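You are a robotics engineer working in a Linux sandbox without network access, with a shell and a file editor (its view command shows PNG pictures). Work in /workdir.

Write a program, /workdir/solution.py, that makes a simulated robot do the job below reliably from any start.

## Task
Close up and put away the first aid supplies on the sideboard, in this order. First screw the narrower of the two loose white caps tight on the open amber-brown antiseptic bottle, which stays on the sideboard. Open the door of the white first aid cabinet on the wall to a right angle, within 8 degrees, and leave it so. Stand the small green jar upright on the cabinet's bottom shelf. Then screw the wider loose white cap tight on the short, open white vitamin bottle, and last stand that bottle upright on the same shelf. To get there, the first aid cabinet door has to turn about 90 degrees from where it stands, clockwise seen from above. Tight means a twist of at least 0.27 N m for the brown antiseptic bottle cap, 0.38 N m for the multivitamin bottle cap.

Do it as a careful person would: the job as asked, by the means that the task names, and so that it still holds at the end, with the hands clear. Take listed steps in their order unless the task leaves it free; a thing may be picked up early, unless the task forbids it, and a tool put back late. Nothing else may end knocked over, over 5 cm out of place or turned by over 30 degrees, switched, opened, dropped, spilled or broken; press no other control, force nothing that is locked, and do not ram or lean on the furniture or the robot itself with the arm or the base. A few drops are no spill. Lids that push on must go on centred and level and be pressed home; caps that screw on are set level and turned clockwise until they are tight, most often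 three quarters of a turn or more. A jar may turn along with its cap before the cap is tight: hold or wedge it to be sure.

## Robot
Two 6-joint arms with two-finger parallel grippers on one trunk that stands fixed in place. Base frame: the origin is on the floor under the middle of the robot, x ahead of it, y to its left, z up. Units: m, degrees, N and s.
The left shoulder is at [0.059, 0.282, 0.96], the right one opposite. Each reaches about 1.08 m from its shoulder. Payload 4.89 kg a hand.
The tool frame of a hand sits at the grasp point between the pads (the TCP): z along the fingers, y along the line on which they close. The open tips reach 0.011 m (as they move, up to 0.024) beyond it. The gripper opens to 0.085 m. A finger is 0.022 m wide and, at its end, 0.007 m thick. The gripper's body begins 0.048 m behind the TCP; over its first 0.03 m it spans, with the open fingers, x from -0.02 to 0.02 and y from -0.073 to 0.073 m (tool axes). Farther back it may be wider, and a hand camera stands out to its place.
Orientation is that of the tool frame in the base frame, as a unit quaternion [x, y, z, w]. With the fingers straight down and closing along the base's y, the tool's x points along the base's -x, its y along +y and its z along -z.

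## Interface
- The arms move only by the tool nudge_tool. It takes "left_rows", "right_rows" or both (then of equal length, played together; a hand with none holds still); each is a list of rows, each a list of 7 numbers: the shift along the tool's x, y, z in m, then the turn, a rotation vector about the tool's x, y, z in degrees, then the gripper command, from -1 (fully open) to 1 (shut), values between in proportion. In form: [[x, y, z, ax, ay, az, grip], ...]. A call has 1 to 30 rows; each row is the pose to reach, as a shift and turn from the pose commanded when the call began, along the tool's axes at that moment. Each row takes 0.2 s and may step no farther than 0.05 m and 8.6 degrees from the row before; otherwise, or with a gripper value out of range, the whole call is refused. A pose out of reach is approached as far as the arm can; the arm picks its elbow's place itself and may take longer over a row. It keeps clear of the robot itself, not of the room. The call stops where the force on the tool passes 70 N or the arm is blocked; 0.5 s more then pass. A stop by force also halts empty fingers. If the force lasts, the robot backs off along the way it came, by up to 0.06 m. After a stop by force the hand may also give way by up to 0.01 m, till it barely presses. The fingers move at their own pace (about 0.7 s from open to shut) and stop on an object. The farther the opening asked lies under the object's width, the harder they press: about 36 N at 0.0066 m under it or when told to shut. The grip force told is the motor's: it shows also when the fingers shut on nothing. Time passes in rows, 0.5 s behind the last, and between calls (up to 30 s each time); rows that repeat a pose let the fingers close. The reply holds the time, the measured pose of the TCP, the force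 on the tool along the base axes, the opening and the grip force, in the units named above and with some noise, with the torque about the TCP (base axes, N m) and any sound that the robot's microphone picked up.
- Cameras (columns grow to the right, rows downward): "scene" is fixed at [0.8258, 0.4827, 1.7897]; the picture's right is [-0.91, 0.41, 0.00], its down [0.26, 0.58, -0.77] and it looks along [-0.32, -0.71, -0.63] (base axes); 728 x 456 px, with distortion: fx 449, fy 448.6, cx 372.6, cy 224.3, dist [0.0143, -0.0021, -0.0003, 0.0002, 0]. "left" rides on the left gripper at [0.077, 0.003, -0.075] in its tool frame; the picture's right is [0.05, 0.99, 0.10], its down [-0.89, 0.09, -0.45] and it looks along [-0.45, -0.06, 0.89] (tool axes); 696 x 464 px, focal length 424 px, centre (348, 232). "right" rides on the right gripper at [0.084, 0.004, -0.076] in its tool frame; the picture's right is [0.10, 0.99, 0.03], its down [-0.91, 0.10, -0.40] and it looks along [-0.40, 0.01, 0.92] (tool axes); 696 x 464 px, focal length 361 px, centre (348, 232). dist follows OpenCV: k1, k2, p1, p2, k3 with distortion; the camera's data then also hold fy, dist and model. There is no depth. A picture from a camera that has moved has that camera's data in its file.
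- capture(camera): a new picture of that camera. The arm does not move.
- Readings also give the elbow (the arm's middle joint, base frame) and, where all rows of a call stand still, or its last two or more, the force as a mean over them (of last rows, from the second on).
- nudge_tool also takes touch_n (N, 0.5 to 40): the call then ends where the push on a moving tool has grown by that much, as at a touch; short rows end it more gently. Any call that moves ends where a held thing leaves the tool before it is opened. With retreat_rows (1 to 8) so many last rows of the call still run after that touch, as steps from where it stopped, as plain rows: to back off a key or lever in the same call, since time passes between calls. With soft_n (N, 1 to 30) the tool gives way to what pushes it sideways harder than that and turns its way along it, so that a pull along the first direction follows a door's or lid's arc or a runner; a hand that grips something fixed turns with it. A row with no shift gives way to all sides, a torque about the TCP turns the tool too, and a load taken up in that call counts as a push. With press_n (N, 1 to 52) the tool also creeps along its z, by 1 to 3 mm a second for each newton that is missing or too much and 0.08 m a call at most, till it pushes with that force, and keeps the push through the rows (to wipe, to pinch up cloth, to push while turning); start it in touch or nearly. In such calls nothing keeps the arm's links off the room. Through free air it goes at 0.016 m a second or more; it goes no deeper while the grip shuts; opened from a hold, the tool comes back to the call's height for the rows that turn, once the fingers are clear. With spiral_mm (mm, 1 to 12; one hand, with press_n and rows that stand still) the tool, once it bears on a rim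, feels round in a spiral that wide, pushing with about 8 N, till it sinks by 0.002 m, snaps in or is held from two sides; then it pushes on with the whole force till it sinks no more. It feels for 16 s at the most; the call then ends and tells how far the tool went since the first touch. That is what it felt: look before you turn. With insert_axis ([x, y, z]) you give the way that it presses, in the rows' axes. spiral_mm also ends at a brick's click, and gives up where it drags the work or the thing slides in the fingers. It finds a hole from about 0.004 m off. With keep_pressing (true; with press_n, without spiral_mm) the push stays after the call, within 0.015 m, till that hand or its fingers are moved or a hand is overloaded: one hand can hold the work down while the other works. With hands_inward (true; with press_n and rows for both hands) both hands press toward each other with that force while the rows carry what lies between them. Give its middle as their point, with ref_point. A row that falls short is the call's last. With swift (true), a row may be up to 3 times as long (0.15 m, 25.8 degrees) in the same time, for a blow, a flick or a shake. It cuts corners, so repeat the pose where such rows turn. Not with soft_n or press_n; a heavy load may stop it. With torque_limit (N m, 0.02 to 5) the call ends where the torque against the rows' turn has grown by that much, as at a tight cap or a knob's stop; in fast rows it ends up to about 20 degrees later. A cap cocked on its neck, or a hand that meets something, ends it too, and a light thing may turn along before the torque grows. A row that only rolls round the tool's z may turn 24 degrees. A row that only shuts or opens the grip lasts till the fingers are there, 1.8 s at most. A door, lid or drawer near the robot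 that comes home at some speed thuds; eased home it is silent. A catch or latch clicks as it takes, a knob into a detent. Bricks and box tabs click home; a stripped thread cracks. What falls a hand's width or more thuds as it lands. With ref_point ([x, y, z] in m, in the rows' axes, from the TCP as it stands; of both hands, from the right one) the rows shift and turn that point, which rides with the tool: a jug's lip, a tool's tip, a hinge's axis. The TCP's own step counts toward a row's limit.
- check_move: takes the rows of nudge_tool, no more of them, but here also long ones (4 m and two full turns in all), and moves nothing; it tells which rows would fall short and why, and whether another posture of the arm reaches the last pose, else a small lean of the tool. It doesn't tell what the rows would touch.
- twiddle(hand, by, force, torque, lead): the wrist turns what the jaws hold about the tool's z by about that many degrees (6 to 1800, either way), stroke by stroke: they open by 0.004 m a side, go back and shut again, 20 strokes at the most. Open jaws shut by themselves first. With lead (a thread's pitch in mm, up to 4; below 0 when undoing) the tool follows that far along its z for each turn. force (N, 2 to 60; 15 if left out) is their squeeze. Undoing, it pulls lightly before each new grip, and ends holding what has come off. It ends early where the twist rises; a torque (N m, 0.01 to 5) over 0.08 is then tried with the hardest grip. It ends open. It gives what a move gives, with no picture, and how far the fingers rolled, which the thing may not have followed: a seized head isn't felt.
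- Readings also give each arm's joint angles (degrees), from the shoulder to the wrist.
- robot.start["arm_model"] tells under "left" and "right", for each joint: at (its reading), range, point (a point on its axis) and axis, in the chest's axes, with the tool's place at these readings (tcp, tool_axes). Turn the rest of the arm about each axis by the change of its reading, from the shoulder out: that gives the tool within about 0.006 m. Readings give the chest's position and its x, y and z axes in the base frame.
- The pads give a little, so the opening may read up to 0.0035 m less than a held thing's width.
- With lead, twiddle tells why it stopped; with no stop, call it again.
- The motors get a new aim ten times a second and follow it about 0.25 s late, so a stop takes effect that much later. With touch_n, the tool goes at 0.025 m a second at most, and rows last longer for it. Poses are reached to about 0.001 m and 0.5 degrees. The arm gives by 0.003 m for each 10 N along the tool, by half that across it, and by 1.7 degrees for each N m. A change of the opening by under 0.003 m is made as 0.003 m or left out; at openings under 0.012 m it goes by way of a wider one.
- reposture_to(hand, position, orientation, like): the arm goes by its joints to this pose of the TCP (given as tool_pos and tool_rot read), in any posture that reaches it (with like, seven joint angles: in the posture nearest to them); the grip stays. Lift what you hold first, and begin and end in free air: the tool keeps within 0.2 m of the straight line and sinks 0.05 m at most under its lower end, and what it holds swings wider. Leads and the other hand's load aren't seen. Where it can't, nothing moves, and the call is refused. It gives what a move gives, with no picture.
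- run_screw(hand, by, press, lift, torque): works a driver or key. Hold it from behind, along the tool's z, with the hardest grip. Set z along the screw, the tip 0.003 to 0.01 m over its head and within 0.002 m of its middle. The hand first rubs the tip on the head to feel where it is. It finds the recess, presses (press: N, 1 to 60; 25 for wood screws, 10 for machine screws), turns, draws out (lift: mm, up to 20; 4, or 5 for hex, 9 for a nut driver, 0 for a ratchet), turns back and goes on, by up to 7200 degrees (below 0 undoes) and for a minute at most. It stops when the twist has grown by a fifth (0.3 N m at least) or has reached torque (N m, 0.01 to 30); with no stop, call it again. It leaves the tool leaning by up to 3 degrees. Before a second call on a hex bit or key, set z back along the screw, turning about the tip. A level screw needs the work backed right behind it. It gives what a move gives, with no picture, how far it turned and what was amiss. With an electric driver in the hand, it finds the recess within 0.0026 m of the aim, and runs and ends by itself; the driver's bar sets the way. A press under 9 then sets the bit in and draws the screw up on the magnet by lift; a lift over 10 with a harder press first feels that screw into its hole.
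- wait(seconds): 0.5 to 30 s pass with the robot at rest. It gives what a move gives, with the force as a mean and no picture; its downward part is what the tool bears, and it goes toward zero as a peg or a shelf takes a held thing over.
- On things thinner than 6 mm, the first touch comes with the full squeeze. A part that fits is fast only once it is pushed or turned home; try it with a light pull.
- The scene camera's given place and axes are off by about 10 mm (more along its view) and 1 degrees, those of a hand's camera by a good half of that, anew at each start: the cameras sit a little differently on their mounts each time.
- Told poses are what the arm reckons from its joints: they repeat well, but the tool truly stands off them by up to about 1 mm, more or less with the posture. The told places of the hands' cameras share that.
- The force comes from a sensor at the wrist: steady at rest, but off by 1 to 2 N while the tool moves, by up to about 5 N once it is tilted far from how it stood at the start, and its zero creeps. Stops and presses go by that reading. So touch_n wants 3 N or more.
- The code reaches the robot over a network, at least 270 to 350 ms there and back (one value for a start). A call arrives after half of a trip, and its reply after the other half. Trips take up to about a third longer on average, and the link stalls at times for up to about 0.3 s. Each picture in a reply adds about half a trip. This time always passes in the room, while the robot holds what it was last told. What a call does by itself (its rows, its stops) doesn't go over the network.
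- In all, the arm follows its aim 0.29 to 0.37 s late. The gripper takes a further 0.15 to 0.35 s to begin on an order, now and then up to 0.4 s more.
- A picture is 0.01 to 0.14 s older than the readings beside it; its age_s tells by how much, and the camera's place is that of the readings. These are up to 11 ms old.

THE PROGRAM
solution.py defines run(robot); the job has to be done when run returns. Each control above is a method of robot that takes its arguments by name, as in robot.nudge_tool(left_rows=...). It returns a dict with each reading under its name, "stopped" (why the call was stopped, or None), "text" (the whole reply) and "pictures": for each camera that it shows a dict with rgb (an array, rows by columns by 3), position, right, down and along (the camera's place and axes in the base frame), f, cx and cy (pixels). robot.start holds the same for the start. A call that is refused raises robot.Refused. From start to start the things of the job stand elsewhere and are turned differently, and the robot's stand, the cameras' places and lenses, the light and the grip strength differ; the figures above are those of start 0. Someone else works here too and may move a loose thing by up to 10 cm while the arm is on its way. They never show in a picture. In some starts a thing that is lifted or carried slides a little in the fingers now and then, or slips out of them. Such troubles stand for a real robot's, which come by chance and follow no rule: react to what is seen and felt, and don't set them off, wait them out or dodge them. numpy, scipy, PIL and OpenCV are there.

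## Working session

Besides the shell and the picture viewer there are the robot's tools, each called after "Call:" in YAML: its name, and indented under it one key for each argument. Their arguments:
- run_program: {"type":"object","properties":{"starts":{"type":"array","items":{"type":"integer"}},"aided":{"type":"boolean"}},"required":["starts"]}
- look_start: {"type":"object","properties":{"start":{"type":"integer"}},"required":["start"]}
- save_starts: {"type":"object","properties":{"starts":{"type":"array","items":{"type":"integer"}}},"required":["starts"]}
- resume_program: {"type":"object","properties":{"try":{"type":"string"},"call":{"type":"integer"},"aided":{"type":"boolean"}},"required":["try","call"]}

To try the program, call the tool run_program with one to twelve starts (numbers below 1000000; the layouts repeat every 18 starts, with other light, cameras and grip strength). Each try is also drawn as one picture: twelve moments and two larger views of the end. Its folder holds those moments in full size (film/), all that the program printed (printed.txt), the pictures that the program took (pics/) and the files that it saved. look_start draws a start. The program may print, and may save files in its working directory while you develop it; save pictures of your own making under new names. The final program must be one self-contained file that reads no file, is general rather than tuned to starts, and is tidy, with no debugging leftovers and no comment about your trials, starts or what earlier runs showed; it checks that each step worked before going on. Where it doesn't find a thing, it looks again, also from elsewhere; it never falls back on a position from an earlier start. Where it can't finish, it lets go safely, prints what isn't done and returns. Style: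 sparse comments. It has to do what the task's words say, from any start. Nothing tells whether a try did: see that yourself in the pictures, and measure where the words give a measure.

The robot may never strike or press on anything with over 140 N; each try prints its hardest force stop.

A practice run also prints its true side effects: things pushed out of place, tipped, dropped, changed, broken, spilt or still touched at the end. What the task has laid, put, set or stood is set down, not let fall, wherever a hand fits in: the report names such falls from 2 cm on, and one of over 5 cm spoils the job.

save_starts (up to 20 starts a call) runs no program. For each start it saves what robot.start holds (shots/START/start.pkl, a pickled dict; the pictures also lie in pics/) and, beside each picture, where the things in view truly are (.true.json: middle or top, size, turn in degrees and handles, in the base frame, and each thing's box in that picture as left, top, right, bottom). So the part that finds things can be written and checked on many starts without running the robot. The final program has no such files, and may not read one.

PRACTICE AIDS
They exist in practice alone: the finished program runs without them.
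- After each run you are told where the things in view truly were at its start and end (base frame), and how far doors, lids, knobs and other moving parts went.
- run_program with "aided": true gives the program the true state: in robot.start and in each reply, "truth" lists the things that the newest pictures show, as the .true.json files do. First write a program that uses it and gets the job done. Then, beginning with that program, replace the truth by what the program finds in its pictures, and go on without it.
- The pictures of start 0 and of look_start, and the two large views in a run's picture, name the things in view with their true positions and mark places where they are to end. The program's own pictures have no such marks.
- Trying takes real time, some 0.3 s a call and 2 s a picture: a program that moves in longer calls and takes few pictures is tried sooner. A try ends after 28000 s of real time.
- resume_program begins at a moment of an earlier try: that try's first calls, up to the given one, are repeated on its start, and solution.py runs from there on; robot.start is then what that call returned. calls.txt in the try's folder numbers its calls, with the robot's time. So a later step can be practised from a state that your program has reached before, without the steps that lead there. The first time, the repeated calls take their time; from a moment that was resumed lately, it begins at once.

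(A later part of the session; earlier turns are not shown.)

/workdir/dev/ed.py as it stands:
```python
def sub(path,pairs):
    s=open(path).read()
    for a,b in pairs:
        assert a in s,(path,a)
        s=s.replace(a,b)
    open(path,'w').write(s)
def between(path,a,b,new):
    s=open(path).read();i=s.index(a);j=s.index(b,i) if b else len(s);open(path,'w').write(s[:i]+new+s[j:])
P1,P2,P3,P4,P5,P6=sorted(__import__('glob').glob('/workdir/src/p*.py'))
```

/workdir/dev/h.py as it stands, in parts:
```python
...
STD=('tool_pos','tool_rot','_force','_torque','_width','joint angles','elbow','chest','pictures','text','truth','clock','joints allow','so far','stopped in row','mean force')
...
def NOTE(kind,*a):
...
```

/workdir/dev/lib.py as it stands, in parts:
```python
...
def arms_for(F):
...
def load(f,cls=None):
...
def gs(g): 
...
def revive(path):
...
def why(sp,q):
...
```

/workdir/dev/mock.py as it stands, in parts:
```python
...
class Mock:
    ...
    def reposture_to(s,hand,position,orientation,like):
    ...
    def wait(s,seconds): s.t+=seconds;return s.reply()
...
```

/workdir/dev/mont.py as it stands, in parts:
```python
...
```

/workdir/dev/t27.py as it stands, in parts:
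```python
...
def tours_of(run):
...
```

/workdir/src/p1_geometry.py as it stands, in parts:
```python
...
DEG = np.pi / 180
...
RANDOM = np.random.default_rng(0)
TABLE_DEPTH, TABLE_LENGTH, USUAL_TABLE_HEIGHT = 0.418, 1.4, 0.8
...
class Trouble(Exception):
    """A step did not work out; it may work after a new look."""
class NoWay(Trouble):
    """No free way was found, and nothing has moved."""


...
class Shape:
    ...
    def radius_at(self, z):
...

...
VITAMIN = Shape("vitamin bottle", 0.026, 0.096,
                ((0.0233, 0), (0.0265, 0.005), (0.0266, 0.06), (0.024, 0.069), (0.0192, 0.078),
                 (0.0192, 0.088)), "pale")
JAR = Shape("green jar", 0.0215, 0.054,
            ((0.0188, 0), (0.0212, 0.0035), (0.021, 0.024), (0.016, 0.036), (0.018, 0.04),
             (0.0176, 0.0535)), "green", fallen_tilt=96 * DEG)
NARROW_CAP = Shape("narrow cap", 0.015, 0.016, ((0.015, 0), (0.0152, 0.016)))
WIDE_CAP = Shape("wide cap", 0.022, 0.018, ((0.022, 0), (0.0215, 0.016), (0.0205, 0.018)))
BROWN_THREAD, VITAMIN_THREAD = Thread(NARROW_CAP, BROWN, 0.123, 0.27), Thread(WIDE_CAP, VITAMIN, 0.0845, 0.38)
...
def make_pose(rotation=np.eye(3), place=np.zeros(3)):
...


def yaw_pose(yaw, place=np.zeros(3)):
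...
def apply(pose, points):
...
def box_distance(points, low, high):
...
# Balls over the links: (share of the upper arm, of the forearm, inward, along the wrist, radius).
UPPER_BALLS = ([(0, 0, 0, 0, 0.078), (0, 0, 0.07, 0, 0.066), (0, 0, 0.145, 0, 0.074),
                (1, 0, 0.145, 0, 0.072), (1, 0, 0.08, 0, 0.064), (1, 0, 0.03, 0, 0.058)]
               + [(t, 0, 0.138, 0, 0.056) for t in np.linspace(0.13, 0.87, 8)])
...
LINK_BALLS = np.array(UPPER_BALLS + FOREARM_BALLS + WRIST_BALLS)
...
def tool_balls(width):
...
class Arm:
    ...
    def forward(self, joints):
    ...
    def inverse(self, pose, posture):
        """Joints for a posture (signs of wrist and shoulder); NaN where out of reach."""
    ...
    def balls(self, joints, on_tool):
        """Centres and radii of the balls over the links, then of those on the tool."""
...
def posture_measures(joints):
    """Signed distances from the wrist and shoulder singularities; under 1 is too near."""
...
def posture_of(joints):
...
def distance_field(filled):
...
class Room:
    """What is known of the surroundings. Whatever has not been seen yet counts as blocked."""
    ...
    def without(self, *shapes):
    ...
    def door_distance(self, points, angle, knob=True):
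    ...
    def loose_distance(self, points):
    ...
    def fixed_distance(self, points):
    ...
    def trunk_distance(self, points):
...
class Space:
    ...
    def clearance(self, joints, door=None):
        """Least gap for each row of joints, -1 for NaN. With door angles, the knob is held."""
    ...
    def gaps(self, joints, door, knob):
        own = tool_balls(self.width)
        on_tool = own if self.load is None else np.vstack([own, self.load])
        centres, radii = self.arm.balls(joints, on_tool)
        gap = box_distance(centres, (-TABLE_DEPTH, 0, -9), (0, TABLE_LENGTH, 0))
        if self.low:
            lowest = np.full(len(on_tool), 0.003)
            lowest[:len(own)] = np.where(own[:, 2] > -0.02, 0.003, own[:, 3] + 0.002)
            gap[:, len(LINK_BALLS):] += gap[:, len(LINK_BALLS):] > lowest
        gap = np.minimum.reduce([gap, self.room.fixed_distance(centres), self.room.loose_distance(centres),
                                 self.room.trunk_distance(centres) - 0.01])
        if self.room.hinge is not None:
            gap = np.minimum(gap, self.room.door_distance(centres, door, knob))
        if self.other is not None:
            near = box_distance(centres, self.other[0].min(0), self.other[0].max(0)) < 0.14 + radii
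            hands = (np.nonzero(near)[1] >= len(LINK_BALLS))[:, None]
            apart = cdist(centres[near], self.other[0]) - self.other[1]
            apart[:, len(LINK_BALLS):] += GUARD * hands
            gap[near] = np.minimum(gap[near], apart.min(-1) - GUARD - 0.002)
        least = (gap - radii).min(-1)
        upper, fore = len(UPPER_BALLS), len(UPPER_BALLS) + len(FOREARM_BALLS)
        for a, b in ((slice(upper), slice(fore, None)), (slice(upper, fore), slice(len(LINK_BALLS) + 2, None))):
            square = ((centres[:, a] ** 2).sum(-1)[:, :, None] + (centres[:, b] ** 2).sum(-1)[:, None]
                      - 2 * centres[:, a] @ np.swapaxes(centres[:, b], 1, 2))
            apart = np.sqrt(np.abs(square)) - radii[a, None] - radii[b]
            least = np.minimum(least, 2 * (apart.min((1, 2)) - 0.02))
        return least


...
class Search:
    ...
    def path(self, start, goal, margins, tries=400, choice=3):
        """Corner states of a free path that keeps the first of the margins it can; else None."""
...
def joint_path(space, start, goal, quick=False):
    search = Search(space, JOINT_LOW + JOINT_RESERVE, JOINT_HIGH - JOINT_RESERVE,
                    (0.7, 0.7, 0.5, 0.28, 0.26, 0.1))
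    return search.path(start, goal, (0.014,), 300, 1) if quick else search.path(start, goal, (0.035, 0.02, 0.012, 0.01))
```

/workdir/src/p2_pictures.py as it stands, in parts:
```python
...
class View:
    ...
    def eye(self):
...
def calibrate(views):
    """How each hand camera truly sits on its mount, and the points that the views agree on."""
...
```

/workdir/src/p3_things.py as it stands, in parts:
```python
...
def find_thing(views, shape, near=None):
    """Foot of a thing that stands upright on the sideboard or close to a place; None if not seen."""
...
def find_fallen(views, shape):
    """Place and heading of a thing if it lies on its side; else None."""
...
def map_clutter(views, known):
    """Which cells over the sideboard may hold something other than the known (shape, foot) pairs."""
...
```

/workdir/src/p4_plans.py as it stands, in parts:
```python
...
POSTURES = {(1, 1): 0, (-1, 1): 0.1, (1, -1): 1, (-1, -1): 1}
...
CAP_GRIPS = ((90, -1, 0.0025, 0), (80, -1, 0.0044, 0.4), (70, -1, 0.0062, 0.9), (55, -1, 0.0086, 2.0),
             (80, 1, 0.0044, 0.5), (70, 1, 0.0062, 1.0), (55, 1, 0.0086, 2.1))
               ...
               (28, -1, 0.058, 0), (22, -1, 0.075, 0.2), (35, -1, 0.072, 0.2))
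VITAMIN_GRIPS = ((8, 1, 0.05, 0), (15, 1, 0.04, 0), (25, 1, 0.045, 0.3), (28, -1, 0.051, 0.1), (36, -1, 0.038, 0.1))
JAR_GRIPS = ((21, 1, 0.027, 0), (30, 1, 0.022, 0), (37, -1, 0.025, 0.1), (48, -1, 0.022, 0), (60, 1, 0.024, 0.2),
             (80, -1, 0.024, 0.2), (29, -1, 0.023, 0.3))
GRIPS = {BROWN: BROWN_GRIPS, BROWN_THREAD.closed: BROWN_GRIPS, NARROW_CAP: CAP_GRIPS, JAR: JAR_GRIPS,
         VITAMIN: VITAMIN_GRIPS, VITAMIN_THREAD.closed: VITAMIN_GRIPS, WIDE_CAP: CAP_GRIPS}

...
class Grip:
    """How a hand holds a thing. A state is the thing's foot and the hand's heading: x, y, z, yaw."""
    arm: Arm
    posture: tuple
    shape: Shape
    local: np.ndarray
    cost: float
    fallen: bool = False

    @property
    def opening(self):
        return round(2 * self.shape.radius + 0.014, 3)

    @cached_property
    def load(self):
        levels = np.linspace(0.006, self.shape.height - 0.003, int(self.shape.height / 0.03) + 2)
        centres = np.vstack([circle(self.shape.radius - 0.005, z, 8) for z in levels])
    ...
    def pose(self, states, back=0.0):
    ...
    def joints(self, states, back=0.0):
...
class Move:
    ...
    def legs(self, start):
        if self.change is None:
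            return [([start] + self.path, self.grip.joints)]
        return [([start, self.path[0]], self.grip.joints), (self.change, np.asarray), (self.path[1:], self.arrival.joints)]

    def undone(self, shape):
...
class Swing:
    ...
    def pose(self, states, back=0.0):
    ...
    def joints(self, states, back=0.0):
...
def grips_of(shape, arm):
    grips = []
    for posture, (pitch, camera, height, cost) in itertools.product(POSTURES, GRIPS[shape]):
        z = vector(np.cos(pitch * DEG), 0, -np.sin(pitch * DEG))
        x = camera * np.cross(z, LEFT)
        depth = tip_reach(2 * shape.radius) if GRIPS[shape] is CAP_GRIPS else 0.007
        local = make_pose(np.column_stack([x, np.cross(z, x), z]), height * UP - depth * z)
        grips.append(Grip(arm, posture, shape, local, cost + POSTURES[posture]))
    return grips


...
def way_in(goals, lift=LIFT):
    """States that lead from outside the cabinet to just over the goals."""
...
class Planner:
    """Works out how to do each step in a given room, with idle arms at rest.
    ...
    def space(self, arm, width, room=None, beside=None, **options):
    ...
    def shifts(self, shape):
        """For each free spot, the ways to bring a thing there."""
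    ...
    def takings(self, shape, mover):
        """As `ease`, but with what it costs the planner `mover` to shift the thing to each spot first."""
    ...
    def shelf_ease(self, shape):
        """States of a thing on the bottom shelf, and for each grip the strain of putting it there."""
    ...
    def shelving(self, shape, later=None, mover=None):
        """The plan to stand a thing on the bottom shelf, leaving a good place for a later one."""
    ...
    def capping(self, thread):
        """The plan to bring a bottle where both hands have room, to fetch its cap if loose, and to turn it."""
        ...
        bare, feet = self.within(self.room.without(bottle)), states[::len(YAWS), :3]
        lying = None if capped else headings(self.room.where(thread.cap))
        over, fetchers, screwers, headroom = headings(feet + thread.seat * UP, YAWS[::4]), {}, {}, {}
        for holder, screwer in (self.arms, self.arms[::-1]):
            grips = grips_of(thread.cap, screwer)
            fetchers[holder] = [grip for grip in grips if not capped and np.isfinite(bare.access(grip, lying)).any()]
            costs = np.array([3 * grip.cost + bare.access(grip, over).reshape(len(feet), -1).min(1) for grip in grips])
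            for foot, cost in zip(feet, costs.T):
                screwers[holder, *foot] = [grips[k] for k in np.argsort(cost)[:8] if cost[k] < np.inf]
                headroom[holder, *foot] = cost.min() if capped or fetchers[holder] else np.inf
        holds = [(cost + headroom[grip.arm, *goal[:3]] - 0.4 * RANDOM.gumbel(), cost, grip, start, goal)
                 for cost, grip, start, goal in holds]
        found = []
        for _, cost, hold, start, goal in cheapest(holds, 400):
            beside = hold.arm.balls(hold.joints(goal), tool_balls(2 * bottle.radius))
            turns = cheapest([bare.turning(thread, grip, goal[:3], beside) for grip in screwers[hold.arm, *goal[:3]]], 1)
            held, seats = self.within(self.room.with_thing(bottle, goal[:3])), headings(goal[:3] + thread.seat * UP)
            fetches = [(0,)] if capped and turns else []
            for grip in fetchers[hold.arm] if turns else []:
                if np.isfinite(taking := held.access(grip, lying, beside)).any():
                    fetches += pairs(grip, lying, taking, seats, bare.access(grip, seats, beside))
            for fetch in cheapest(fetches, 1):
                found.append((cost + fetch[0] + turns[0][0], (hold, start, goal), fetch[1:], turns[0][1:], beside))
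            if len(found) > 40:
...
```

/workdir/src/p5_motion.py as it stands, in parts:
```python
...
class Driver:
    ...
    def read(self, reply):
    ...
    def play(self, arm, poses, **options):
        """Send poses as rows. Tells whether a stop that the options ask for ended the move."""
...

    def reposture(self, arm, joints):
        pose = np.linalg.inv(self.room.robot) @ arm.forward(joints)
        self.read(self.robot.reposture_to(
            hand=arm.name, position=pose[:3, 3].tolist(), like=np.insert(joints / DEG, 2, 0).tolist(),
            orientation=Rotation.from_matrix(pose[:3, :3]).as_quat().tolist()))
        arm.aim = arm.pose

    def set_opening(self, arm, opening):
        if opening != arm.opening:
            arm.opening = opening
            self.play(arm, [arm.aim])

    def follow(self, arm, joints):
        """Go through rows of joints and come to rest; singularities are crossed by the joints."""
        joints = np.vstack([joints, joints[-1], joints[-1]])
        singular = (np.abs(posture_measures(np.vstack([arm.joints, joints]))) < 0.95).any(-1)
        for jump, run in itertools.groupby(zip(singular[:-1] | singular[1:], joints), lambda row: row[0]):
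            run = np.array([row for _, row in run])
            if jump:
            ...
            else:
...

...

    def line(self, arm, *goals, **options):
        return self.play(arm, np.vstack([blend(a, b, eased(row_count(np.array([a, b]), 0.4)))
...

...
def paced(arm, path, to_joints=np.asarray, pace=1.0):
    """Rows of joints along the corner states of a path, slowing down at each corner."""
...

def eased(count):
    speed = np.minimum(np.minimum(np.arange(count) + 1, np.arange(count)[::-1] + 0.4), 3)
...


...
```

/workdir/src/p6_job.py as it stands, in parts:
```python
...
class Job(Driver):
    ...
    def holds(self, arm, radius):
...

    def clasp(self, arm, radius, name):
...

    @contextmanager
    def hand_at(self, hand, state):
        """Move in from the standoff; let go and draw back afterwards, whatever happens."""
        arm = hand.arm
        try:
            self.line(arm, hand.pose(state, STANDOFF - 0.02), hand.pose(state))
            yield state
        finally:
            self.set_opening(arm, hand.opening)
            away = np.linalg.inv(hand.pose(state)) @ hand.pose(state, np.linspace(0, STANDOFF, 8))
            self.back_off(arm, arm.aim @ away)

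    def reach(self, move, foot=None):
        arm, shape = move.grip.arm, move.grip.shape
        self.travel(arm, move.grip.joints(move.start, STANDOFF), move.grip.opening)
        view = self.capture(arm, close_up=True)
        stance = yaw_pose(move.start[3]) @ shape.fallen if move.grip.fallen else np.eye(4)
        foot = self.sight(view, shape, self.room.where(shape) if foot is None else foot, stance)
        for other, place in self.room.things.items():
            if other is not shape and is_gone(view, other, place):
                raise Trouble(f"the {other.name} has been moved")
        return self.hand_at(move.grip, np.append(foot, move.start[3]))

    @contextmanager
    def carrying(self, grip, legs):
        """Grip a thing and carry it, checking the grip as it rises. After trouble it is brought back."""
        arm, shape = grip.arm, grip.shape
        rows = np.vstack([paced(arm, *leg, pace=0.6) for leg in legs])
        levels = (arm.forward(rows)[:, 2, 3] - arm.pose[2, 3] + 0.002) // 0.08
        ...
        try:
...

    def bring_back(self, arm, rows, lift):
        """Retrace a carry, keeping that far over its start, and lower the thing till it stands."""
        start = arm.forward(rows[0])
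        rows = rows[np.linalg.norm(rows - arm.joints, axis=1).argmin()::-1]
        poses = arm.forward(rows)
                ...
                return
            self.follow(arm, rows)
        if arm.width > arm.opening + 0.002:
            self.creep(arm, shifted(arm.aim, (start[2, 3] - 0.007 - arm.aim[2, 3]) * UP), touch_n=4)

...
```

View /workdir/view/a.png

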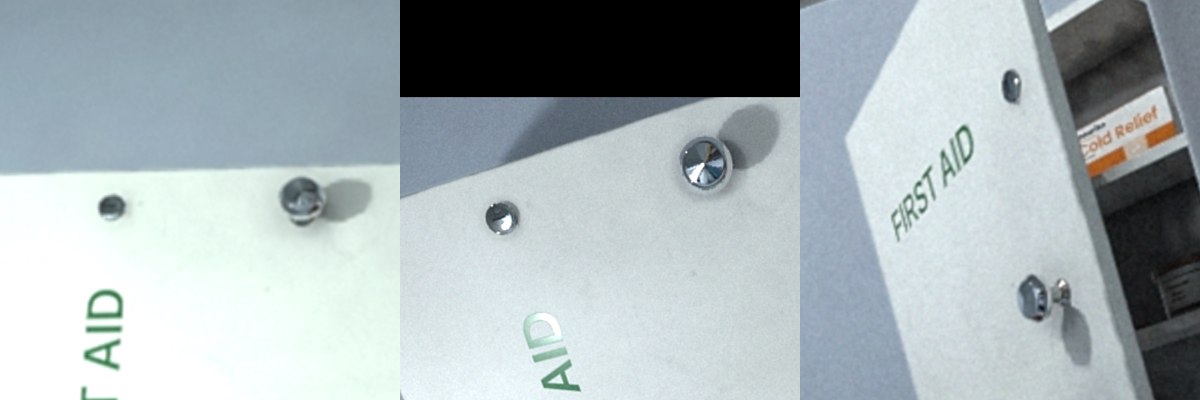

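```bash
cd /workdir/dev && grep -E "^plan|^angle|^shelf" ../runs/029_start316/log.txt | head -12 | cut -c1-200; cat > t32.py <<'E'
from lib import *
j=revive('029_start316/k7.pkl');P=Planner(j.arms,j.room);sh=VITAMIN_THREAD.closed;print({s.name:f for s,f in j.room.things.items()},j.room.door/DEG,[a.base[:3,3] for a in j.arms])
for door in(j.room.door,91*DEG):
  P=Planner(j.arms,replace(j.room,door=door))
  goals,ease=P.shelf_ease(sh);st,tk=P.takings(sh,P)
  for g in ease:
    if np.isfinite(ease[g]).any(): print(gs(g),ease[g].min().round(1),goals[ease[g].argmin()].round(2),np.isfinite(ease[g]).sum(),'take',tk[g].min().round(1),st[tk[g].argmin()].round(2),np.isfinite(tk[g]).sum(),np.isfinite(P.ease(sh)[1][g]).sum())
print(len(P.shifts(sh)),[gs(g) for g,c in P.ease(sh)[1].items() if np.isfinite(c[:36]).any()])
E
python3 t32.py
```

```text
plan S:l(1, 1) p35- y0>-30 [-0.28 0.1 ] d0.25 | r(-1, 1) p12+ y0>0 [-0.28 0.1 ] d0.00 | l(1, 1) p80- y-60>-60 [-0.28 0.1 ] d0.12 | l(1, 1) p90- y60>-70 [-0.28 0.1 ] d0.00
plan l(1, 1) p35- y-30>0 [-0.15 0.32] d0.25
plan S:l(1, 1) p48- y110>80 [-0.21 0.22] d0.21 | l(1, 1) p37- y80>0 [-0.09 0.15] d0.13
angle 58.1 [-0.75 -0.04 0.5 ]
angle 91.0 [-0.75 -0.04 0.5 ]
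shelf [-0.49 0.2 0.44] [(np.float64(-0.114), np.float64(-0.074)), (np.float64(-0.07), np.float64(-0.038))]
plan l(1, 1) p37- y80>0 [-0.09 0.15] d0.13
plan r(-1, 1) p8+ y40>0 [-0.38 0.04] d0.21 | l(-1, 1) p70+ y40>-30 [-0.38 0.04] d0.15 | l(1, 1) p90- y60>-60 [-0.38 0.04] d0.00
plan NONE
angle 91.0 [-0.75 -0.04 0.5 ]
plan NONE
angle 93.4 [-0.75 -0.04 0.5 ]
{'green jar': array([-0.0953,  0.1568,  0.3329]), 'antiseptic bottle': array([-0.1536,  0.3196,  0.    ]), 'vitamin bottle': array([-0.3832,  0.0417,  0.    ])} 91.02721260936704 [array([-0.6842,  0.5114,  0.1533]), array([-1.278 , -0.0828,  0.1533])]
127 ['l(1, 1) p15+', 'l(1, 1) p25+', 'l(1, 1) p28-', 'l(1, 1) p36-', 'l(-1, 1) p8+', 'l(-1, 1) p15+', 'l(-1, 1) p25+', 'l(-1, 1) p28-', 'l(-1, 1) p36-', 'r(1, 1) p8+', 'r(1, 1) p15+', 'r(1, 1) p25+', 'r(1, 1) p28-', 'r(1, 1) p36-', 'r(-1, 1) p8+', 'r(-1, 1) p15+', 'r(-1, 1) p25+', 'r(-1, 1) p28-', 'r(-1, 1) p36-']
```

```bash
cd /workdir/dev && python3 - <<'E'
from ed import *
sub(P1,[("""UPPER_BALLS = ([(0, 0, 0, 0, 0.078), (0, 0, 0.07, 0, 0.066), (0, 0, 0.145, 0, 0.074),
                (1, 0, 0.145, 0, 0.072), (1, 0, 0.08, 0, 0.064), (1, 0, 0.03, 0, 0.058)]""",
"""UPPER_BALLS = ([(0, 0, 0, 0, 0.078), (0, 0, 0.07, 0, 0.066), (0, 0, 0.145, 0, 0.074), (1, 0, 0.176, 0, 0.066),
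                (1, 0, 0.13, 0, 0.068), (1, 0, 0.08, 0, 0.064), (1, 0, 0.03, 0, 0.058)]""")])
E
cat > t32.py <<'E'
from lib import *
from collections import Counter
j=revive('029_start316/k7.pkl');sh=VITAMIN_THREAD.closed
for door in(91*DEG,94.5*DEG):
 for sh in(VITAMIN_THREAD.closed,JAR):
  P=Planner(j.arms,replace(j.room.without(JAR),door=door));print(door/DEG,sh.name)
  goals,ease=P.shelf_ease(sh)
  for g in ease:
    ok=np.isfinite(ease[g])
    if ok.any(): print(' ',gs(g),ease[g].min().round(1),goals[ease[g].argmin()].round(2),ok.sum(),'y',goals[ok,1].min().round(3),goals[ok,1].max().round(3),(g.joints(goals[ease[g].argmin()])/DEG).round())
P=Planner(j.arms,j.room.without(JAR));sh=VITAMIN_THREAD.closed
for g in grips_of(sh,j.arms[0])[:10]:
    s=np.array([-.09,.25,.332,0]);print(gs(g),[why(P.carrying(g),g.joints(way_in(s+[0,0,0,y*DEG])[k])) for y in(0,12,24,36) for k in(0,4)])
E
python3 t32.py
```

```text
91.0 vitamin bottle
  l(1, -1) p28- 1.3 [-0.09  0.18  0.33  0.21] 41 y 0.16 0.243 [-165.  -83.   55.  -59.   33. -125.]
91.0 green jar
  l(1, -1) p37- 2.2 [-0.09  0.16  0.33  0.  ] 16 y 0.153 0.205 [-168.  -82.   57.  -61.   48. -138.]
  l(1, -1) p29- 1.6 [-0.09  0.17  0.33  0.21] 85 y 0.16 0.243 [-165.  -86.   58.  -57.   34. -123.]
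  l(-1, -1) p29- 2.8 [-0.09  0.24  0.33  0.84] 2 y 0.235 0.243 [-168.  -92.   79.  192.  -32.  118.]
94.5 vitamin bottle
  l(1, 1) p15+ 3.2 [-0.09  0.17  0.33  0.21] 1 y 0.168 0.168 [ -12.   20.  102.  191.  133. -165.]
  l(1, 1) p28- 3.5 [-0.09  0.18  0.33  0.42] 1 y 0.183 0.183 [-12.  16.  93. 155. 138.  36.]
  l(-1, 1) p8+ 3.0 [-0.09  0.17  0.33  0.21] 1 y 0.168 0.168 [ -11.   19.   76.   -6. -135.    8.]
  l(-1, 1) p15+ 2.3 [-0.09  0.17  0.33  0.21] 1 y 0.168 0.168 [ -12.   22.   70.  -18. -133.   15.]
  l(1, -1) p28- 1.3 [-0.09  0.18  0.33  0.21] 41 y 0.16 0.243 [-165.  -83.   55.  -59.   33. -125.]
94.5 green jar
  l(1, 1) p21+ 2.4 [-0.09  0.16  0.33  0.21] 3 y 0.16 0.183 [ -12.   18.  101.  181.  132. -160.]
  l(1, 1) p29- 3.2 [-0.09  0.18  0.33  0.42] 2 y 0.183 0.183 [-12.  17.  96. 157. 137.  37.]
  l(-1, 1) p21+ 2.7 [-0.09  0.16  0.33  0.21] 2 y 0.16 0.183 [ -12.   25.   66.  -28. -132.   20.]
  l(1, -1) p37- 2.2 [-0.09  0.16  0.33  0.  ] 16 y 0.153 0.205 [-168.  -82.   57.  -61.   48. -138.]
  l(1, -1) p29- 1.6 [-0.09  0.17  0.33  0.21] 85 y 0.16 0.243 [-165.  -86.   58.  -57.   34. -123.]
  l(-1, -1) p29- 2.8 [-0.09  0.24  0.33  0.84] 2 y 0.235 0.243 [-168.  -92.   79.  192.  -32.  118.]
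l(1, 1) p8+ ['ik', 'ik', 'ik', 'ik', 'ik', 'ik', 'ik', 'ik']
l(1, 1) p15+ ['ik', 'ik', 'door/b20:-18', 'ik', 'ik', 'door/b17:-28', 'ik', 'ik']
l(1, 1) p25+ ['ik', 'ik', 'door/b21:-23', 'door/b19:-39', 'door/b19:-2', 'door/b18:-30', 'ik', 'ik']
l(1, 1) p28- ['door/b23:-48', 'door/b22:-50', 'door/b21:-24', 'door/b20:-42', 'door/b20:-5', 'door/b19:-30', 'ik', 'door/b18:-25']
l(1, 1) p36- ['door/b23:-49', 'door/b22:-47', 'door/b21:-26', 'door/b20:-48', 'door/b20:-13', 'door/b19:-39', 'door/b19:0', 'door/b18:-33']
l(-1, 1) p8+ ['door/b22:-41', 'door/b21:-47', 'door/b20:-12', 'door/b18:-35', 'ik', 'door/b17:-25', 'ik', 'ik']
l(-1, 1) p15+ ['door/b21:-43', 'door/b20:-47', 'door/b19:-18', 'door/b18:-41', 'ik', 'door/b16:-29', 'ik', 'ik']
l(-1, 1) p25+ ['door/b21:-42', 'door/b20:-47', 'door/b18:-19', 'door/b17:-47', 'door/b16:-4', 'door/b15:-27', 'ik', 'ik']
l(-1, 1) p28- ['ik', 'ik', 'door/b18:-24', 'door/b17:-45', 'door/b16:-6', 'door/b15:-35', 'ik', 'box4/b26:-52']
l(-1, 1) p36- ['door/b20:-46', 'ik', 'door/b18:-24', 'door/b16:-47', 'door/b15:-10', 'door/b15:-35', 'ik', 'ik']
```

```bash
cd /workdir/dev && cat > t32.py <<'E'
from lib import *
j=revive('029_start316/k7.pkl');sh=VITAMIN_THREAD.closed
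P=Planner(j.arms,j.room)
for g in grips_of(sh,j.arms[0])[10:15]:
  if gs(g)[-4:] in('p28-','p25+','p15+'):
   for Y in(.228,.243,.258):
    s=np.array([-.09,Y,.332,0]);print(gs(g),Y,[why(P.space(g.arm,g.opening,P.room.without(sh)),g.joints(s+[0,0,.002,y*DEG])) for y in(-24,-12,-6,0,6,12,24)])
g=grips_of(sh,j.arms[0])[13];s=np.array([-.09,.243,.332,0])
for y in(-12,0,12): print((g.joints(way_in(s+[0,0,0,y*DEG]))[[0,4]]/DEG).round().tolist(),(g.joints(s+[0,0,0,y*DEG],.07)/DEG).round(),why(P.carrying(g),g.joints(way_in(s+[0,0,0,y*DEG])[0])))
E
python3 t32.py
```

```text
l(1, -1) p15+ 0.228 ['ik', 'ik', 'ik', 'ik', 'ik', 'ik', 'ik']
l(1, -1) p15+ 0.243 ['ik', 'ik', 'ik', 'ik', 'ik', 'ik', 'ik']
l(1, -1) p15+ 0.258 ['ik', 'ik', 'ik', 'ik', 'ik', 'ik', 'ik']
l(1, -1) p25+ 0.228 ['ik', 'ik', 'ik', 'ik', 'ik', 'loose/b55:-10', 'loose/b59:-11']
l(1, -1) p25+ 0.243 ['ik', 'ik', 'ik', 'ik', 'ik', 'ik', 'loose/b55:-9']
l(1, -1) p25+ 0.258 ['ik', 'ik', 'ik', 'ik', 'ik', 'ik', 'box4/b38:-4']
l(1, -1) p28- 0.228 ['ik', 'ik', 'ik', 'ik', 'ik', 'ik', 'loose/b45:-4']
l(1, -1) p28- 0.243 ['ik', 'ik', 'ik', 'ik', 'ik', 'ik', 'loose/b41:-2']
l(1, -1) p28- 0.258 ['ik', 'ik', 'ik', 'ik', 'ik', 'ik', 'ik']
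[[-168.0, -84.0, 89.0, -48.0, 51.0, -155.0], [nan, nan, nan, nan, nan, nan]] [nan nan nan nan nan nan] box3/b69:23
[[-162.0, -86.0, 83.0, -43.0, 38.0, -137.0], [nan, nan, nan, nan, nan, nan]] [-165.  -82.   76.  -50.   40. -141.] box3/b69:25
[[-159.0, -89.0, 75.0, -34.0, 30.0, -114.0], [nan, nan, nan, nan, nan, nan]] [-162.  -84.   69.  -42.   32. -120.] box3/b69:23
```

```bash
cd /workdir/dev && cat > t32.py <<'E'
from lib import *
GRIPS[VITAMIN_THREAD.closed]=VITAMIN_GRIPS+((24,-1,.057,.3),(10,-1,.09,2),(20,-1,.09,2),(5,1,.09,2),(15,1,.09,2),(0,1,.055,0))
GRIPS[JAR]+=((25,-1,.03,.5),(12,1,.027,.5))
for run in('029_start316','029_start312'):
 j=revive(run+'/k7.pkl')
 for sh in(VITAMIN_THREAD.closed,JAR):
  P=Planner(j.arms,j.room);print(run,sh.name,j.room.things[JAR])
  goals,ease=P.shelf_ease(sh);st,tk=P.ease(sh)
  for g in ease:
    ok=np.isfinite(ease[g])
    if ok.any(): print(' ',gs(g),ease[g].min().round(1),goals[ease[g].argmin()].round(2),ok.sum(),'y',goals[ok,1].min().round(3),goals[ok,1].max().round(3),'takes',np.isfinite(tk[g][36:]).sum())
E
python3 t32.py
```

```text
029_start316 vitamin bottle [-0.0953  0.1568  0.3329]
  l(1, -1) p24- 2.2 [-0.09  0.26  0.33  0.42] 5 y 0.235 0.258 takes 0
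  l(1, -1) p15+ 3.0 [-0.09  0.23  0.33  0.31] 7 y 0.22 0.265 takes 0
  l(-1, -1) p5+ 2.6 [-0.09  0.24  0.33  0.73] 9 y 0.235 0.28 takes 0
029_start316 green jar [-0.0953  0.1568  0.3329]
  l(1, -1) p37- 2.2 [-0.09  0.16  0.33  0.  ] 16 y 0.153 0.205 takes 0
  l(1, -1) p29- 1.6 [-0.09  0.17  0.33  0.21] 85 y 0.16 0.243 takes 0
  l(1, -1) p25- 1.1 [-0.09  0.18  0.33  0.21] 38 y 0.16 0.235 takes 0
  l(-1, -1) p29- 2.8 [-0.09  0.24  0.33  0.84] 2 y 0.235 0.243 takes 0
  l(-1, -1) p25- 2.3 [-0.09  0.24  0.33  0.84] 4 y 0.235 0.258 takes 0
029_start312 vitamin bottle [-0.0946  0.1686  0.332 ]
  l(1, -1) p28- 1.3 [-0.09  0.26  0.33  0.1 ] 19 y 0.243 0.265 takes 0
  l(1, -1) p24- 1.5 [-0.09  0.26  0.33  0.1 ] 21 y 0.243 0.265 takes 0
  l(1, -1) p15+ 3.1 [-0.09  0.23  0.33  0.31] 6 y 0.228 0.265 takes 0
  l(-1, -1) p5+ 2.3 [-0.09  0.25  0.33  0.73] 13 y 0.243 0.28 takes 0
029_start312 green jar [-0.0946  0.1686  0.332 ]
  l(1, -1) p37- 1.3 [-0.09  0.21  0.33  0.  ] 75 y 0.153 0.273 takes 0
  l(1, -1) p29- 1.4 [-0.09  0.18  0.33  0.31] 168 y 0.16 0.288 takes 0
  l(1, -1) p25- 1.0 [-0.09  0.18  0.33  0.21] 88 y 0.16 0.265 takes 0
  l(-1, -1) p29- 2.1 [-0.09  0.22  0.33  0.73] 10 y 0.213 0.288 takes 0
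  l(-1, -1) p25- 1.9 [-0.09  0.24  0.33  0.84] 10 y 0.22 0.288 takes 0
```

```bash
cd /workdir/dev && cat > t33.py <<'E'
from lib import *
A=arms_for(np.eye(4));room=Room(np.eye(4));N=[0,0];rows=[]
for f in sorted(glob.glob('/workdir/runs/*/rec.pkl')):
    R=pickle.load(open(f,'rb'))
    for n,(k,a,o) in R.items():
        if k!='reposture_to' or 'like' not in a or n==min(R): continue
        h=a['hand'];arm,oth=A[::1 if h=='left' else -1];J=lambda o,h:np.delete(o[h+'_joint angles'],2)*DEG;q0=J(R[max(m for m in R if m<n)][2],h);q=J(o,h);L=np.delete(a['like'],2)*DEG
        sh=posture_of(q0)[1]!=posture_of(L)[1];N[int(sh)]+=1;bad=np.abs(q-L).max()>8*DEG
        c,r=arm.balls(L,tool_balls(.05));c2,r2=oth.balls(J(o,oth.name),tool_balls(.05))
        if sh or bad: print(f[14:27],n,h[0],'BAD' if bad else 'ok ',(q0/DEG).round().astype(int),(L/DEG).round().astype(int),posture_measures(L).round(1),'trunk',(room.trunk_distance(c)-r)[3:].min().round(3),'other',(cdist(c,c2)-r[:,None]-r2).min().round(2))
print(N)
E
python3 t33.py; sed -n '173,176p' ../runs/029_start312/calls.txt; grep -h "no way there" ../runs/*/printed.txt | wc -l
```

```text
024_start0/re 106 r ok  [-90 -40 103 164 -50 -43] [-98 -46  97 181 -43 -50] [-3.6 -1.1] trunk 0.122 other 0.29
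024_start0/re 125 r ok  [-91 -54 115 190 -32  39] [-82 -45 117 168 -35  32] [-2.9  1.1] trunk 0.094 other 0.26
024_start0/re 222 r ok  [-158  -38  114  200  -76   22] [-156  -48  104  214  -64   38] [-5.4 -1.3] trunk 0.141 other 0.54
024_start0/re 229 r ok  [-78 -32  69 207 -36  69] [-62 -20  68 194 -39  62] [-3.3  1. ] trunk 0.091 other 0.36
024_start10/r 158 l ok  [-66 -34  64  24  51  -6] [-93 -41  60  -3  49 -31] [ 4.1 -1.1] trunk 0.046 other 0.31
024_start10/r 170 l ok  [-62 -41  82 156  19  17] [-27 -32  84 151  24 -12] [2.  1.1] trunk 0.059 other 0.3
024_start10/r 172 l ok  [-27 -33  84 151  24 -10] [-20 -43  84 150  47  16] [ 3.9 -1.1] trunk 0.056 other 0.32
024_start10/r 174 l ok  [ 22 -51  78  62  73  25] [ 55 -43  86  65  80  16] [6.6 1.2] trunk 0.049 other 0.36
024_start10/r 251 l ok  [-61 -39  76   7 -21 -94] [ -93  -51   79   -6  -18 -105] [-1.5 -1. ] trunk 0.052 other 0.28
024_start10/r 265 l ok  [  7 -52  79  58  63 -46] [ 46 -44  87  62  73 -28] [6.1 1.1] trunk 0.057 other 0.36
025_start0/re 104 r ok  [-82 -42 106 144 -48  40] [-97 -50  99 166 -45  49] [-3.7 -1.2] trunk 0.12 other 0.27
025_start0/re 123 r ok  [-92 -55 114 194 -30  39] [-82 -44 118 168 -34  29] [-2.8  1.2] trunk 0.096 other 0.26
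025_start6/re 156 l ok  [-52 -24  45  42  21  -1] [-86 -31  40  32  18 -28] [ 1.5 -1.1] trunk 0.07 other 0.34
025_start6/re 168 l ok  [-88 -27  41 102  44 -29] [-72 -18  48 106  38 -24] [3.2 1.5] trunk 0.126 other 0.4
025_start6/re 239 l ok  [-79 -34  68  78  16  -8] [-98 -40  63  69  17 -14] [ 1.4 -1. ] trunk 0.066 other 0.31
025_start6/re 252 l ok  [-56 -42  58  56  42 -74] [-34 -35  72  75  55 -65] [4.6 1.2] trunk 0.044 other 0.27
029_start306/ 104 r ok  [-85 -41 105 155 -50 -36] [-98 -48  98 175 -45 -46] [-3.8 -1.2] trunk 0.12 other 0.28
029_start306/ 123 r ok  [-92 -54 114 190 -34  39] [-82 -44 117 166 -37  30] [-3.1  1.3] trunk 0.094 other 0.27
029_start312/ 161 l ok  [-60 -30  56  12  19 -67] [-93 -41  60  -8  32 -90] [ 2.6 -1.1] trunk 0.048 other 0.29
029_start312/ 172 l ok  [-82 -42  66 -27  13 -83] [-46 -32  63  -4  18 -80] [1.5 1.1] trunk 0.065 other 0.27
029_start312/ 274 l BAD [-44 -31  78 134  30 -44] [-69 -44  82 131  19 -37] [ 1.6 -1. ] trunk 0.059 other 0.23
029_start316/ 159 l ok  [-58 -40  83  92  17  71] [-77 -50  89 124  20  46] [ 1.7 -1.1] trunk 0.053 other 0.23
029_start316/ 171 l ok  [ -87  -49   78  -16   28 -108] [-53 -37  76  -7  25 -75] [2.1 1. ] trunk 0.07 other 0.24
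[140, 23]
173 679.8 s nudge_tool
174 687.3 s nudge_tool
175 692.4 s nudge_tool
176 699.9 s nudge_tool
1
```

```bash
cd /workdir/dev && cat > t34.py <<'E'
from lib import *
run='029_start316';j=revive(run+'/k7.pkl');R=pickle.load(open(f'/workdir/runs/{run}/rec.pkl','rb'))
print([(p['n'],p['truth']['first aid cabinet door']['now']) for p in pickle.load(open(f'/workdir/runs/{run}/shots.pkl','rb'))[1] if 226<p['n']<270])
for n in range(226,268):
    if n not in R: continue
    k,a,o=R[n];arm=j.arms['right_rows' in a or a.get('hand')=='right'];j.read(R[max(m for m in R if m<n)][2])
    if k!='nudge_tool': print(n,k);continue
    rows=np.array(a[arm.name+'_rows']);P=arm.pose@make_pose(Rotation.from_rotvec(rows[:,3:6],degrees=True).as_matrix(),rows[:,:3]);Q=arm.inverse(P,posture_of(arm.joints))
    c,r=arm.balls(Q,tool_balls(.014));g=j.room.door_distance(c,j.room.door)-r;i,b=np.unravel_index(np.nanargmin(g),g.shape)
    if g[i,b]<.03: print(n,arm.name,i,len(g),'ball',b,g[i,b].round(3),apply(yaw_pose(j.room.door),c[i,b]-j.room.hinge).round(3),(Q[i]/DEG).round())
E
python3 t34.py
```

```text
[(237, 91.2), (244, 91.2), (246, 91.2), (250, 93.6), (252, 93.6), (256, 93.6), (258, 93.6), (261, 93.6), (263, 93.6), (268, 93.6)]
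227 left 0 5 ball 18 0.021 [ 0.056 -0.407  0.205] [ -2.  11. 101. 112.  90.  70.]
229 left 0 23 ball 18 0.022 [ 0.055 -0.409  0.211] [ -1.  10.  99. 111.  89.  71.]
233 reposture_to
247 left 17 25 ball 38 0.024 [-0.026 -0.188  0.491] [-84. -14.  60.  95.  33.  10.]
248 left 1 25 ball 29 0.022 [ 0.006 -0.342  0.527] [-61. -12.  53. 114.  32.   2.]
249 left 0 24 ball 24 0.025 [ 0.062 -0.407  0.415] [ -0. -11.  69. 135.  68. -34.]
```

```bash
cd /workdir/dev && cat > t35.py <<'E'
from lib import *
run='029_start316';j=revive(run+'/k7.pkl');R=pickle.load(open(f'/workdir/runs/{run}/rec.pkl','rb'))
for n in (247,248,249):
    k,a,o=R[n];arm=j.arms[0];j.read(R[max(m for m in R if m<n)][2]);t0=R[max(m for m in R if m<n)][2]['clock']
    rows=np.array(a[arm.name+'_rows']);P=arm.pose@make_pose(Rotation.from_rotvec(rows[:,3:6],degrees=True).as_matrix(),rows[:,:3]);Q=arm.inverse(P,posture_of(arm.joints))
    c,r=arm.balls(Q,tool_balls(.014));g=j.room.door_distance(c,j.room.door)-r
    print(n,round(o['clock']-t0,1),o['left_joint angles'],(Q[-1]/DEG).round(),' '.join(f'{x.argmin()}:{x.min()*1e3:.0f}' for x in g))
    if n==249:
      for i in range(0,8,2):
        b=g[i].argmin();print(i,(Q[i]/DEG).round(),apply(yaw_pose(j.room.door),c[i,b]-j.room.hinge).round(3))
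print(tool_balls(.014)[38-len(LINK_BALLS)],len(LINK_BALLS))
E
python3 t35.py
```

```text
247 10.4 [-68.5, -12.4, 0.0, 53.4, 108.5, 31.1, 5.7] [-69. -12.  53. 108.  31.   6.] 43:33 43:38 43:45 43:51 43:57 29:61 29:61 29:62 29:61 29:60 29:58 38:55 38:49 38:46 38:46 38:41 38:32 38:24 38:26 29:30 29:27 29:26 29:26 29:26 29:25
248 6.3 [-0.1, -10.7, 0.0, 67.1, 138.4, 64.6, -33.4] [ -0. -11.  67. 138.  65. -33.] 29:22 29:22 29:22 29:24 29:29 29:36 24:39 24:32 24:27 24:24 24:23 24:24 24:28 24:33 24:38 24:41 24:42 24:40 24:37 24:32 24:29 26:26 26:24 26:24 26:25
249 6.1 [2.1, -18.1, 0.0, 108.1, 96.0, 124.1, -40.1] [  2. -18. 108.  96. 124. -40.] 24:25 24:26 24:27 24:27 24:28 24:29 24:30 24:31 24:32 23:32 23:33 24:34 24:34 24:35 24:35 24:35 24:35 24:35 24:35 24:33 24:33 24:33 24:33 24:33
0 [ -0. -11.  69. 135.  68. -34.] [ 0.062 -0.407  0.415]
2 [  0. -12.  74. 130.  74. -34.] [ 0.068 -0.403  0.394]
4 [  1. -12.  79. 125.  81. -35.] [ 0.072 -0.4    0.372]
6 [  1. -13.  84. 119.  88. -35.] [ 0.076 -0.398  0.349]
[ 0.08   0.    -0.099  0.02 ] 32
```

```bash
cd /workdir/dev && python3 - <<'E'
from lib import *
run='029_start316';S=pickle.load(open(f'/workdir/runs/{run}/shots.pkl','rb'))[1]
for p in S:
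    if p['n'] in(226,237,244,246,250): print(p['n'],p['cam'],p['truth']['first aid cabinet door'] if p['n']==250 else p['truth']['first aid cabinet door']['now'],p['truth']['first aid cabinet door'].get('box'))
print([ (p['n'],p['truth']['first aid cabinet door']['now']) for p in S if 130<p['n']<240])
R=pickle.load(open(f'/workdir/runs/{run}/rec.pkl','rb'))
print([(n,k) for n in range(227,250) if n in R for k in R[n][2] if not any(w in k for w in STD+('stopped',))])
E
```

```text
237 right 91.2 None
244 left 91.2 None
246 left 91.2 None
250 left {'name': 'first aid cabinet door', 'centre': [0.368, 0.614, 1.357], 'handles': [[0.247, 0.55, 1.312]], 'moves': 'turns', 'axis': [0.0, 0.0, -1.0], 'pivot': [0.497, 0.739, 1.358], 'now': 93.6, 'shut_open': [0.0, 105.0]} None
[(131, 57.9), (137, 91.2), (139, 91.2), (144, 91.2), (147, 91.2), (162, 91.2), (169, 91.2), (177, 91.2), (180, 91.2), (183, 91.2), (192, 91.2), (195, 91.2), (198, 91.2), (199, 91.2), (208, 91.2), (237, 91.2)]
[]
```

```bash
cd /workdir/dev && cat > t36.py <<'E'
from lib import *
from multiprocessing import Pool
B={'elbow':3,'fore':20,'w1':26,'w2':29,'w3':32,'cam':38}
def one(f):
    run=f.split('/')[3];out=[]
    if not os.path.exists(f'/workdir/runs/{run}/k4.pkl') or not os.path.exists(f'/workdir/runs/{run}/log.txt'): return []
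    j=revive(run+'/k4.pkl');R=pickle.load(open(f,'rb'));kept={l.split()[1]:int(l.split()[3]) for l in open(f'/workdir/runs/{run}/log.txt') if l.startswith('kept')};prev=None
    for n,(k,a,o) in R.items():
        if k=='nudge_tool' and prev and not any('leant' in q for q in o):
            arm=j.arms['right_rows' in a];j.read(prev);rows=np.array(a[arm.name+'_rows']);P=arm.pose@make_pose(Rotation.from_rotvec(rows[:,3:6],degrees=True).as_matrix(),rows[:,:3]);Q=arm.inverse(P,posture_of(arm.joints))
            if o['stopped']: j.read(o);Q=arm.joints[None]
            c,r=arm.balls(Q,tool_balls(.014));G={'table':box_distance(c,(-TABLE_DEPTH,0,-9),(0,1.4,0))-r,'fixed':j.room.fixed_distance(c)-r}
            if n>kept['k4']: G['door']=j.room.door_distance(c,j.room.door)-r
            for kk,g in G.items():
                for b,i in B.items(): out.append((b,kk,np.nan_to_num(g[:,i],nan=1).min(),run,n))
        prev=o
    return out
X=sum(Pool(2).map(one,sorted(glob.glob('/workdir/runs/02[459]*/rec.pkl'))),[])
for b in B:
    for kk in('table','fixed','door'):
        best={}
        for x in X:
            if x[:2]==(b,kk) and x[2]<best.get(x[3],(9,))[0]: best[x[3]]=x[2:]
        print(b,kk,' '.join(f'{g*1e3:.0f}@{r[1:3]}_{r[9:]}#{n}' for g,r,n in sorted(best.values())[:5] if g<.04))
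E
python3 t36.py
```

```text
elbow table 
elbow fixed 
elbow door 6@24_0#228 12@25_7#188 15@29_312#326 25@29_316#306
fore table 
fore fixed 
fore door 1@24_0#224 13@24_16#131 17@25_9#127 20@25_6#178 21@29_312#212
w1 table 28@25_11#35 29@24_14#29 30@29_310#28 33@29_308#77 33@25_2#28
w1 fixed 36@29_306#215 39@25_6#142
w1 door -45@24_0#224 6@29_312#281 24@29_316#248 26@25_11#180 33@25_7#193
w2 table 12@24_17#31 14@24_14#29 23@29_310#28 23@25_11#78 24@29_307#26
w2 fixed 18@25_7#229 26@29_313#248 40@24_17#88
w2 door -3@29_312#375 6@24_0#227 7@29_316#278 13@25_11#114 15@29_311#109
w3 table 24@29_306#99 26@24_0#99 38@25_2#126
w3 fixed 21@25_7#228 29@29_306#51 29@25_0#50 29@24_0#51 30@29_310#41
w3 door -57@24_0#241 3@25_7#191 11@29_309#100 12@29_316#311 17@29_314#102
cam table 5@25_6#143 5@29_312#147 5@29_307#107 5@29_316#145 5@24_10#147
cam fixed 11@29_313#122 13@25_7#123 13@24_0#140 13@29_317#130 13@24_16#116
cam door -12@24_0#239 1@29_312#300 19@29_316#342 21@25_7#192 33@25_11#126
```

```bash
cd /workdir/dev && python3 - <<'E'
from ed import *
between(P5,"    def follow(","    def line(",'''    def follow(self, arm, joints, space=None, detours=3):
        """Go through rows of joints and come to rest; singularities are crossed by the joints.

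        Where the arm takes another posture on the way, a new way is sought through `space`.
        """
        joints = np.vstack([joints, joints[-1], joints[-1]])
        singular = (np.abs(posture_measures(np.vstack([arm.joints, joints]))) < 0.95).any(-1)
        for jump, run in itertools.groupby(zip(singular[:-1] | singular[1:], joints), lambda row: row[0]):
            run = np.array([row for _, row in run])
            done = self.reposture(arm, run[-1]) if jump else not self.play(arm, arm.forward(run))
            if not done or np.abs(arm.joints - run[-1]).max() > 16 * DEG:
                if space is None or not detours:
                    raise Trouble(f"the {arm.name} arm does not take the posture planned")
                return self.follow(arm, free_rows(space, joints[-1]), space, detours - 1)
        arm.aim = arm.pose

    def travel(self, arm, joints, opening):
        """Take the empty hand to these joints by a free way."""
        space = self.space(arm, opening)
        rows = free_rows(space, joints)
        arm.opening = opening
        self.follow(arm, rows, space)

''')
between(P5,"    def reposture(","    def set_opening",'''    def reposture(self, arm, joints):
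        pose = np.linalg.inv(self.room.robot) @ arm.forward(joints)
        try:
            self.read(self.robot.reposture_to(
                hand=arm.name, position=pose[:3, 3].tolist(), like=np.insert(joints / DEG, 2, 0).tolist(),
                orientation=Rotation.from_matrix(pose[:3, :3]).as_quat().tolist()))
        except self.robot.Refused:
            return False
        arm.aim = arm.pose
        return True

''')
sub(P5,[('''def eased(count):''','''def free_rows(space, goal):
    """Rows of joints along a free way to a goal, slower where the way is narrow."""
    path = joint_path(space, space.arm.joints, goal)
    if path is None:
        raise NoWay(f"the {space.arm.name} arm finds no free way")
    legs, fastest = list(zip(path, path[1:])), 1 if space.load is None else 0.6
    gaps = [space.clearance(np.linspace(*leg, 20)[2:-2]).min() for leg in legs]
    return np.vstack([paced(space.arm, leg, pace=np.interp(gap, (0.018, 0.034), (0.5, fastest)))
                      for leg, gap in zip(legs, gaps)])


def eased(count):''')])
sub(P1,[('"""No free way was found, and nothing has moved."""','"""No free way was found; the arm stands clear."""'),
("(0.035, 0.02, 0.012, 0.01))","(0.035, 0.027, 0.02, 0.012, 0.01))"),
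("""        gap = np.minimum.reduce([gap, self.room.fixed_distance(centres), self.room.loose_distance(centres),
                                 self.room.trunk_distance(centres) - 0.01])
        if self.room.hinge is not None:
            gap = np.minimum(gap, self.room.door_distance(centres, door, knob))
""","""        gap = np.minimum.reduce([gap, self.room.fixed_distance(centres), self.room.loose_distance(centres),
                                 self.room.trunk_distance(centres) - 0.006])
        if self.room.hinge is not None:
            gap = np.minimum(gap, self.room.door_distance(centres, door, knob))
        gap[:, :len(LINK_BALLS)] -= 0.005
""")])
sub(P4,[("(28, -1, 0.051, 0.1), (36, -1, 0.038, 0.1))","(28, -1, 0.051, 0.1),\n                 (36, -1, 0.038, 0.1), (24, -1, 0.057, 0.4))"),
("""         VITAMIN: VITAMIN_GRIPS, VITAMIN_THREAD.closed: VITAMIN_GRIPS, WIDE_CAP: CAP_GRIPS}""",
"""         VITAMIN: VITAMIN_GRIPS, VITAMIN_THREAD.closed: (*VITAMIN_GRIPS, (15, 1, 0.09, 3)), WIDE_CAP: CAP_GRIPS}"""),
("""    local: np.ndarray
    cost: float
""","""    local: np.ndarray
    radius: float
    cost: float
"""),
("""        grips.append(Grip(arm, posture, shape, local, cost + POSTURES[posture]))
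""","""        radius = shape.radius_at(height + np.array([-0.006, 0])).max()
        grips.append(Grip(arm, posture, shape, local, radius, cost + POSTURES[posture]))
"""),
("""        holds = [(cost + headroom[grip.arm, *goal[:3]] - 0.4 * RANDOM.gumbel(), cost, grip, start, goal)
""","""        holds = [(cost + headroom[grip.arm, tuple(goal[:3])] - 0.4 * RANDOM.gumbel(), cost, grip, start, goal)
"""),("[holder, *foot]","[holder, tuple(foot)]"),("[hold.arm, *goal[:3]]","[hold.arm, tuple(goal[:3])]")])
between(P6,"    @contextmanager\n    def carrying","    def bring_back",'''    @contextmanager
    def carrying(self, grip, legs):
        """Grip a thing and carry it, checking the grip as it rises. After trouble it is brought back."""
        arm, shape = grip.arm, grip.shape
        space = Planner(self.arms, self.room).carrying(grip)
        parts = [paced(arm, *leg, pace=0.6) for leg in legs]
        self.clasp(arm, grip.radius, shape.name)
        width = arm.width
        try:
            NOTE("held", self, grip)
            for rows, (_, to_joints) in zip(parts, legs):
                if len(rows):
                    self.follow(arm, rows, space if to_joints is np.asarray else None)
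                if abs(arm.width - width) > 0.003:
                    raise Trouble(f"the {shape.name} has slipped")
            NOTE("held", self, grip)
            yield
            if not self.holds(arm, grip.radius):
                raise Trouble(f"the {shape.name} has slipped out")
        except (Trouble, self.robot.Refused):
            NOTE("held", self, grip)
            self.dropped |= {shape} - {NARROW_CAP, WIDE_CAP}
            self.read(self.robot.wait(seconds=0.5))
            if self.holds(arm, grip.radius):
                self.bring_back(space, np.vstack(parts), 0.04 if abs(arm.width - width) > 0.003 else 0.02)
            raise

''')
sub(P6,[("""    def bring_back(self, arm, rows, lift):""","""    def bring_back(self, space, rows, lift):"""),
("""        start = arm.forward(rows[0])
""","""        arm = space.arm
        start = arm.forward(rows[0])
"""),("""            self.follow(arm, rows)
        if arm.width""","""            self.follow(arm, rows, space)
        if arm.width""")])
sub(P4,[("""        if self.change is None:
            return [([start] + self.path, self.grip.joints)]
        return [([start, self.path[0]], self.grip.joints), (self.change, np.asarray), (self.path[1:], self.arrival.joints)]
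""","""        lift = ([start, self.path[0]], self.grip.joints)
        if self.change is None:
            return [lift, (self.path[:], self.grip.joints)]
        return [lift, (self.change, np.asarray), (self.path[1:], self.arrival.joints)]
""")])
E
cat > t37.py <<'E'
from t27 import *
import resource,tracemalloc
run='025_start11';t=list(tours_of(run))[1];j=revive(run+'/t146.pkl');tracemalloc.start()
def m(n,f):
    tracemalloc.reset_peak();b=tracemalloc.get_traced_memory()[0];r=f();c,p=tracemalloc.get_traced_memory();print(n,(c-b)>>20,(p-b)>>20);return r
m('thing',lambda:find_thing(t,JAR));m('fallen',lambda:find_fallen(t,JAR));f=m('map',lambda:map_clutter(t,[*j.room.things.items()]));m('edt',lambda:distance_field(f));m('cal',lambda:calibrate(t))
m('shelv',lambda:Planner(j.arms,j.room).shelving(JAR,VITAMIN_THREAD.closed));m('cap',lambda:Planner(j.arms,j.room).capping(VITAMIN_THREAD))
E
python3 t37.py
```

```text
thing 78 98
fallen 0 20
map 2 187
edt 18 112
cal 7 61
shelv 8 55
cap -1 11
```

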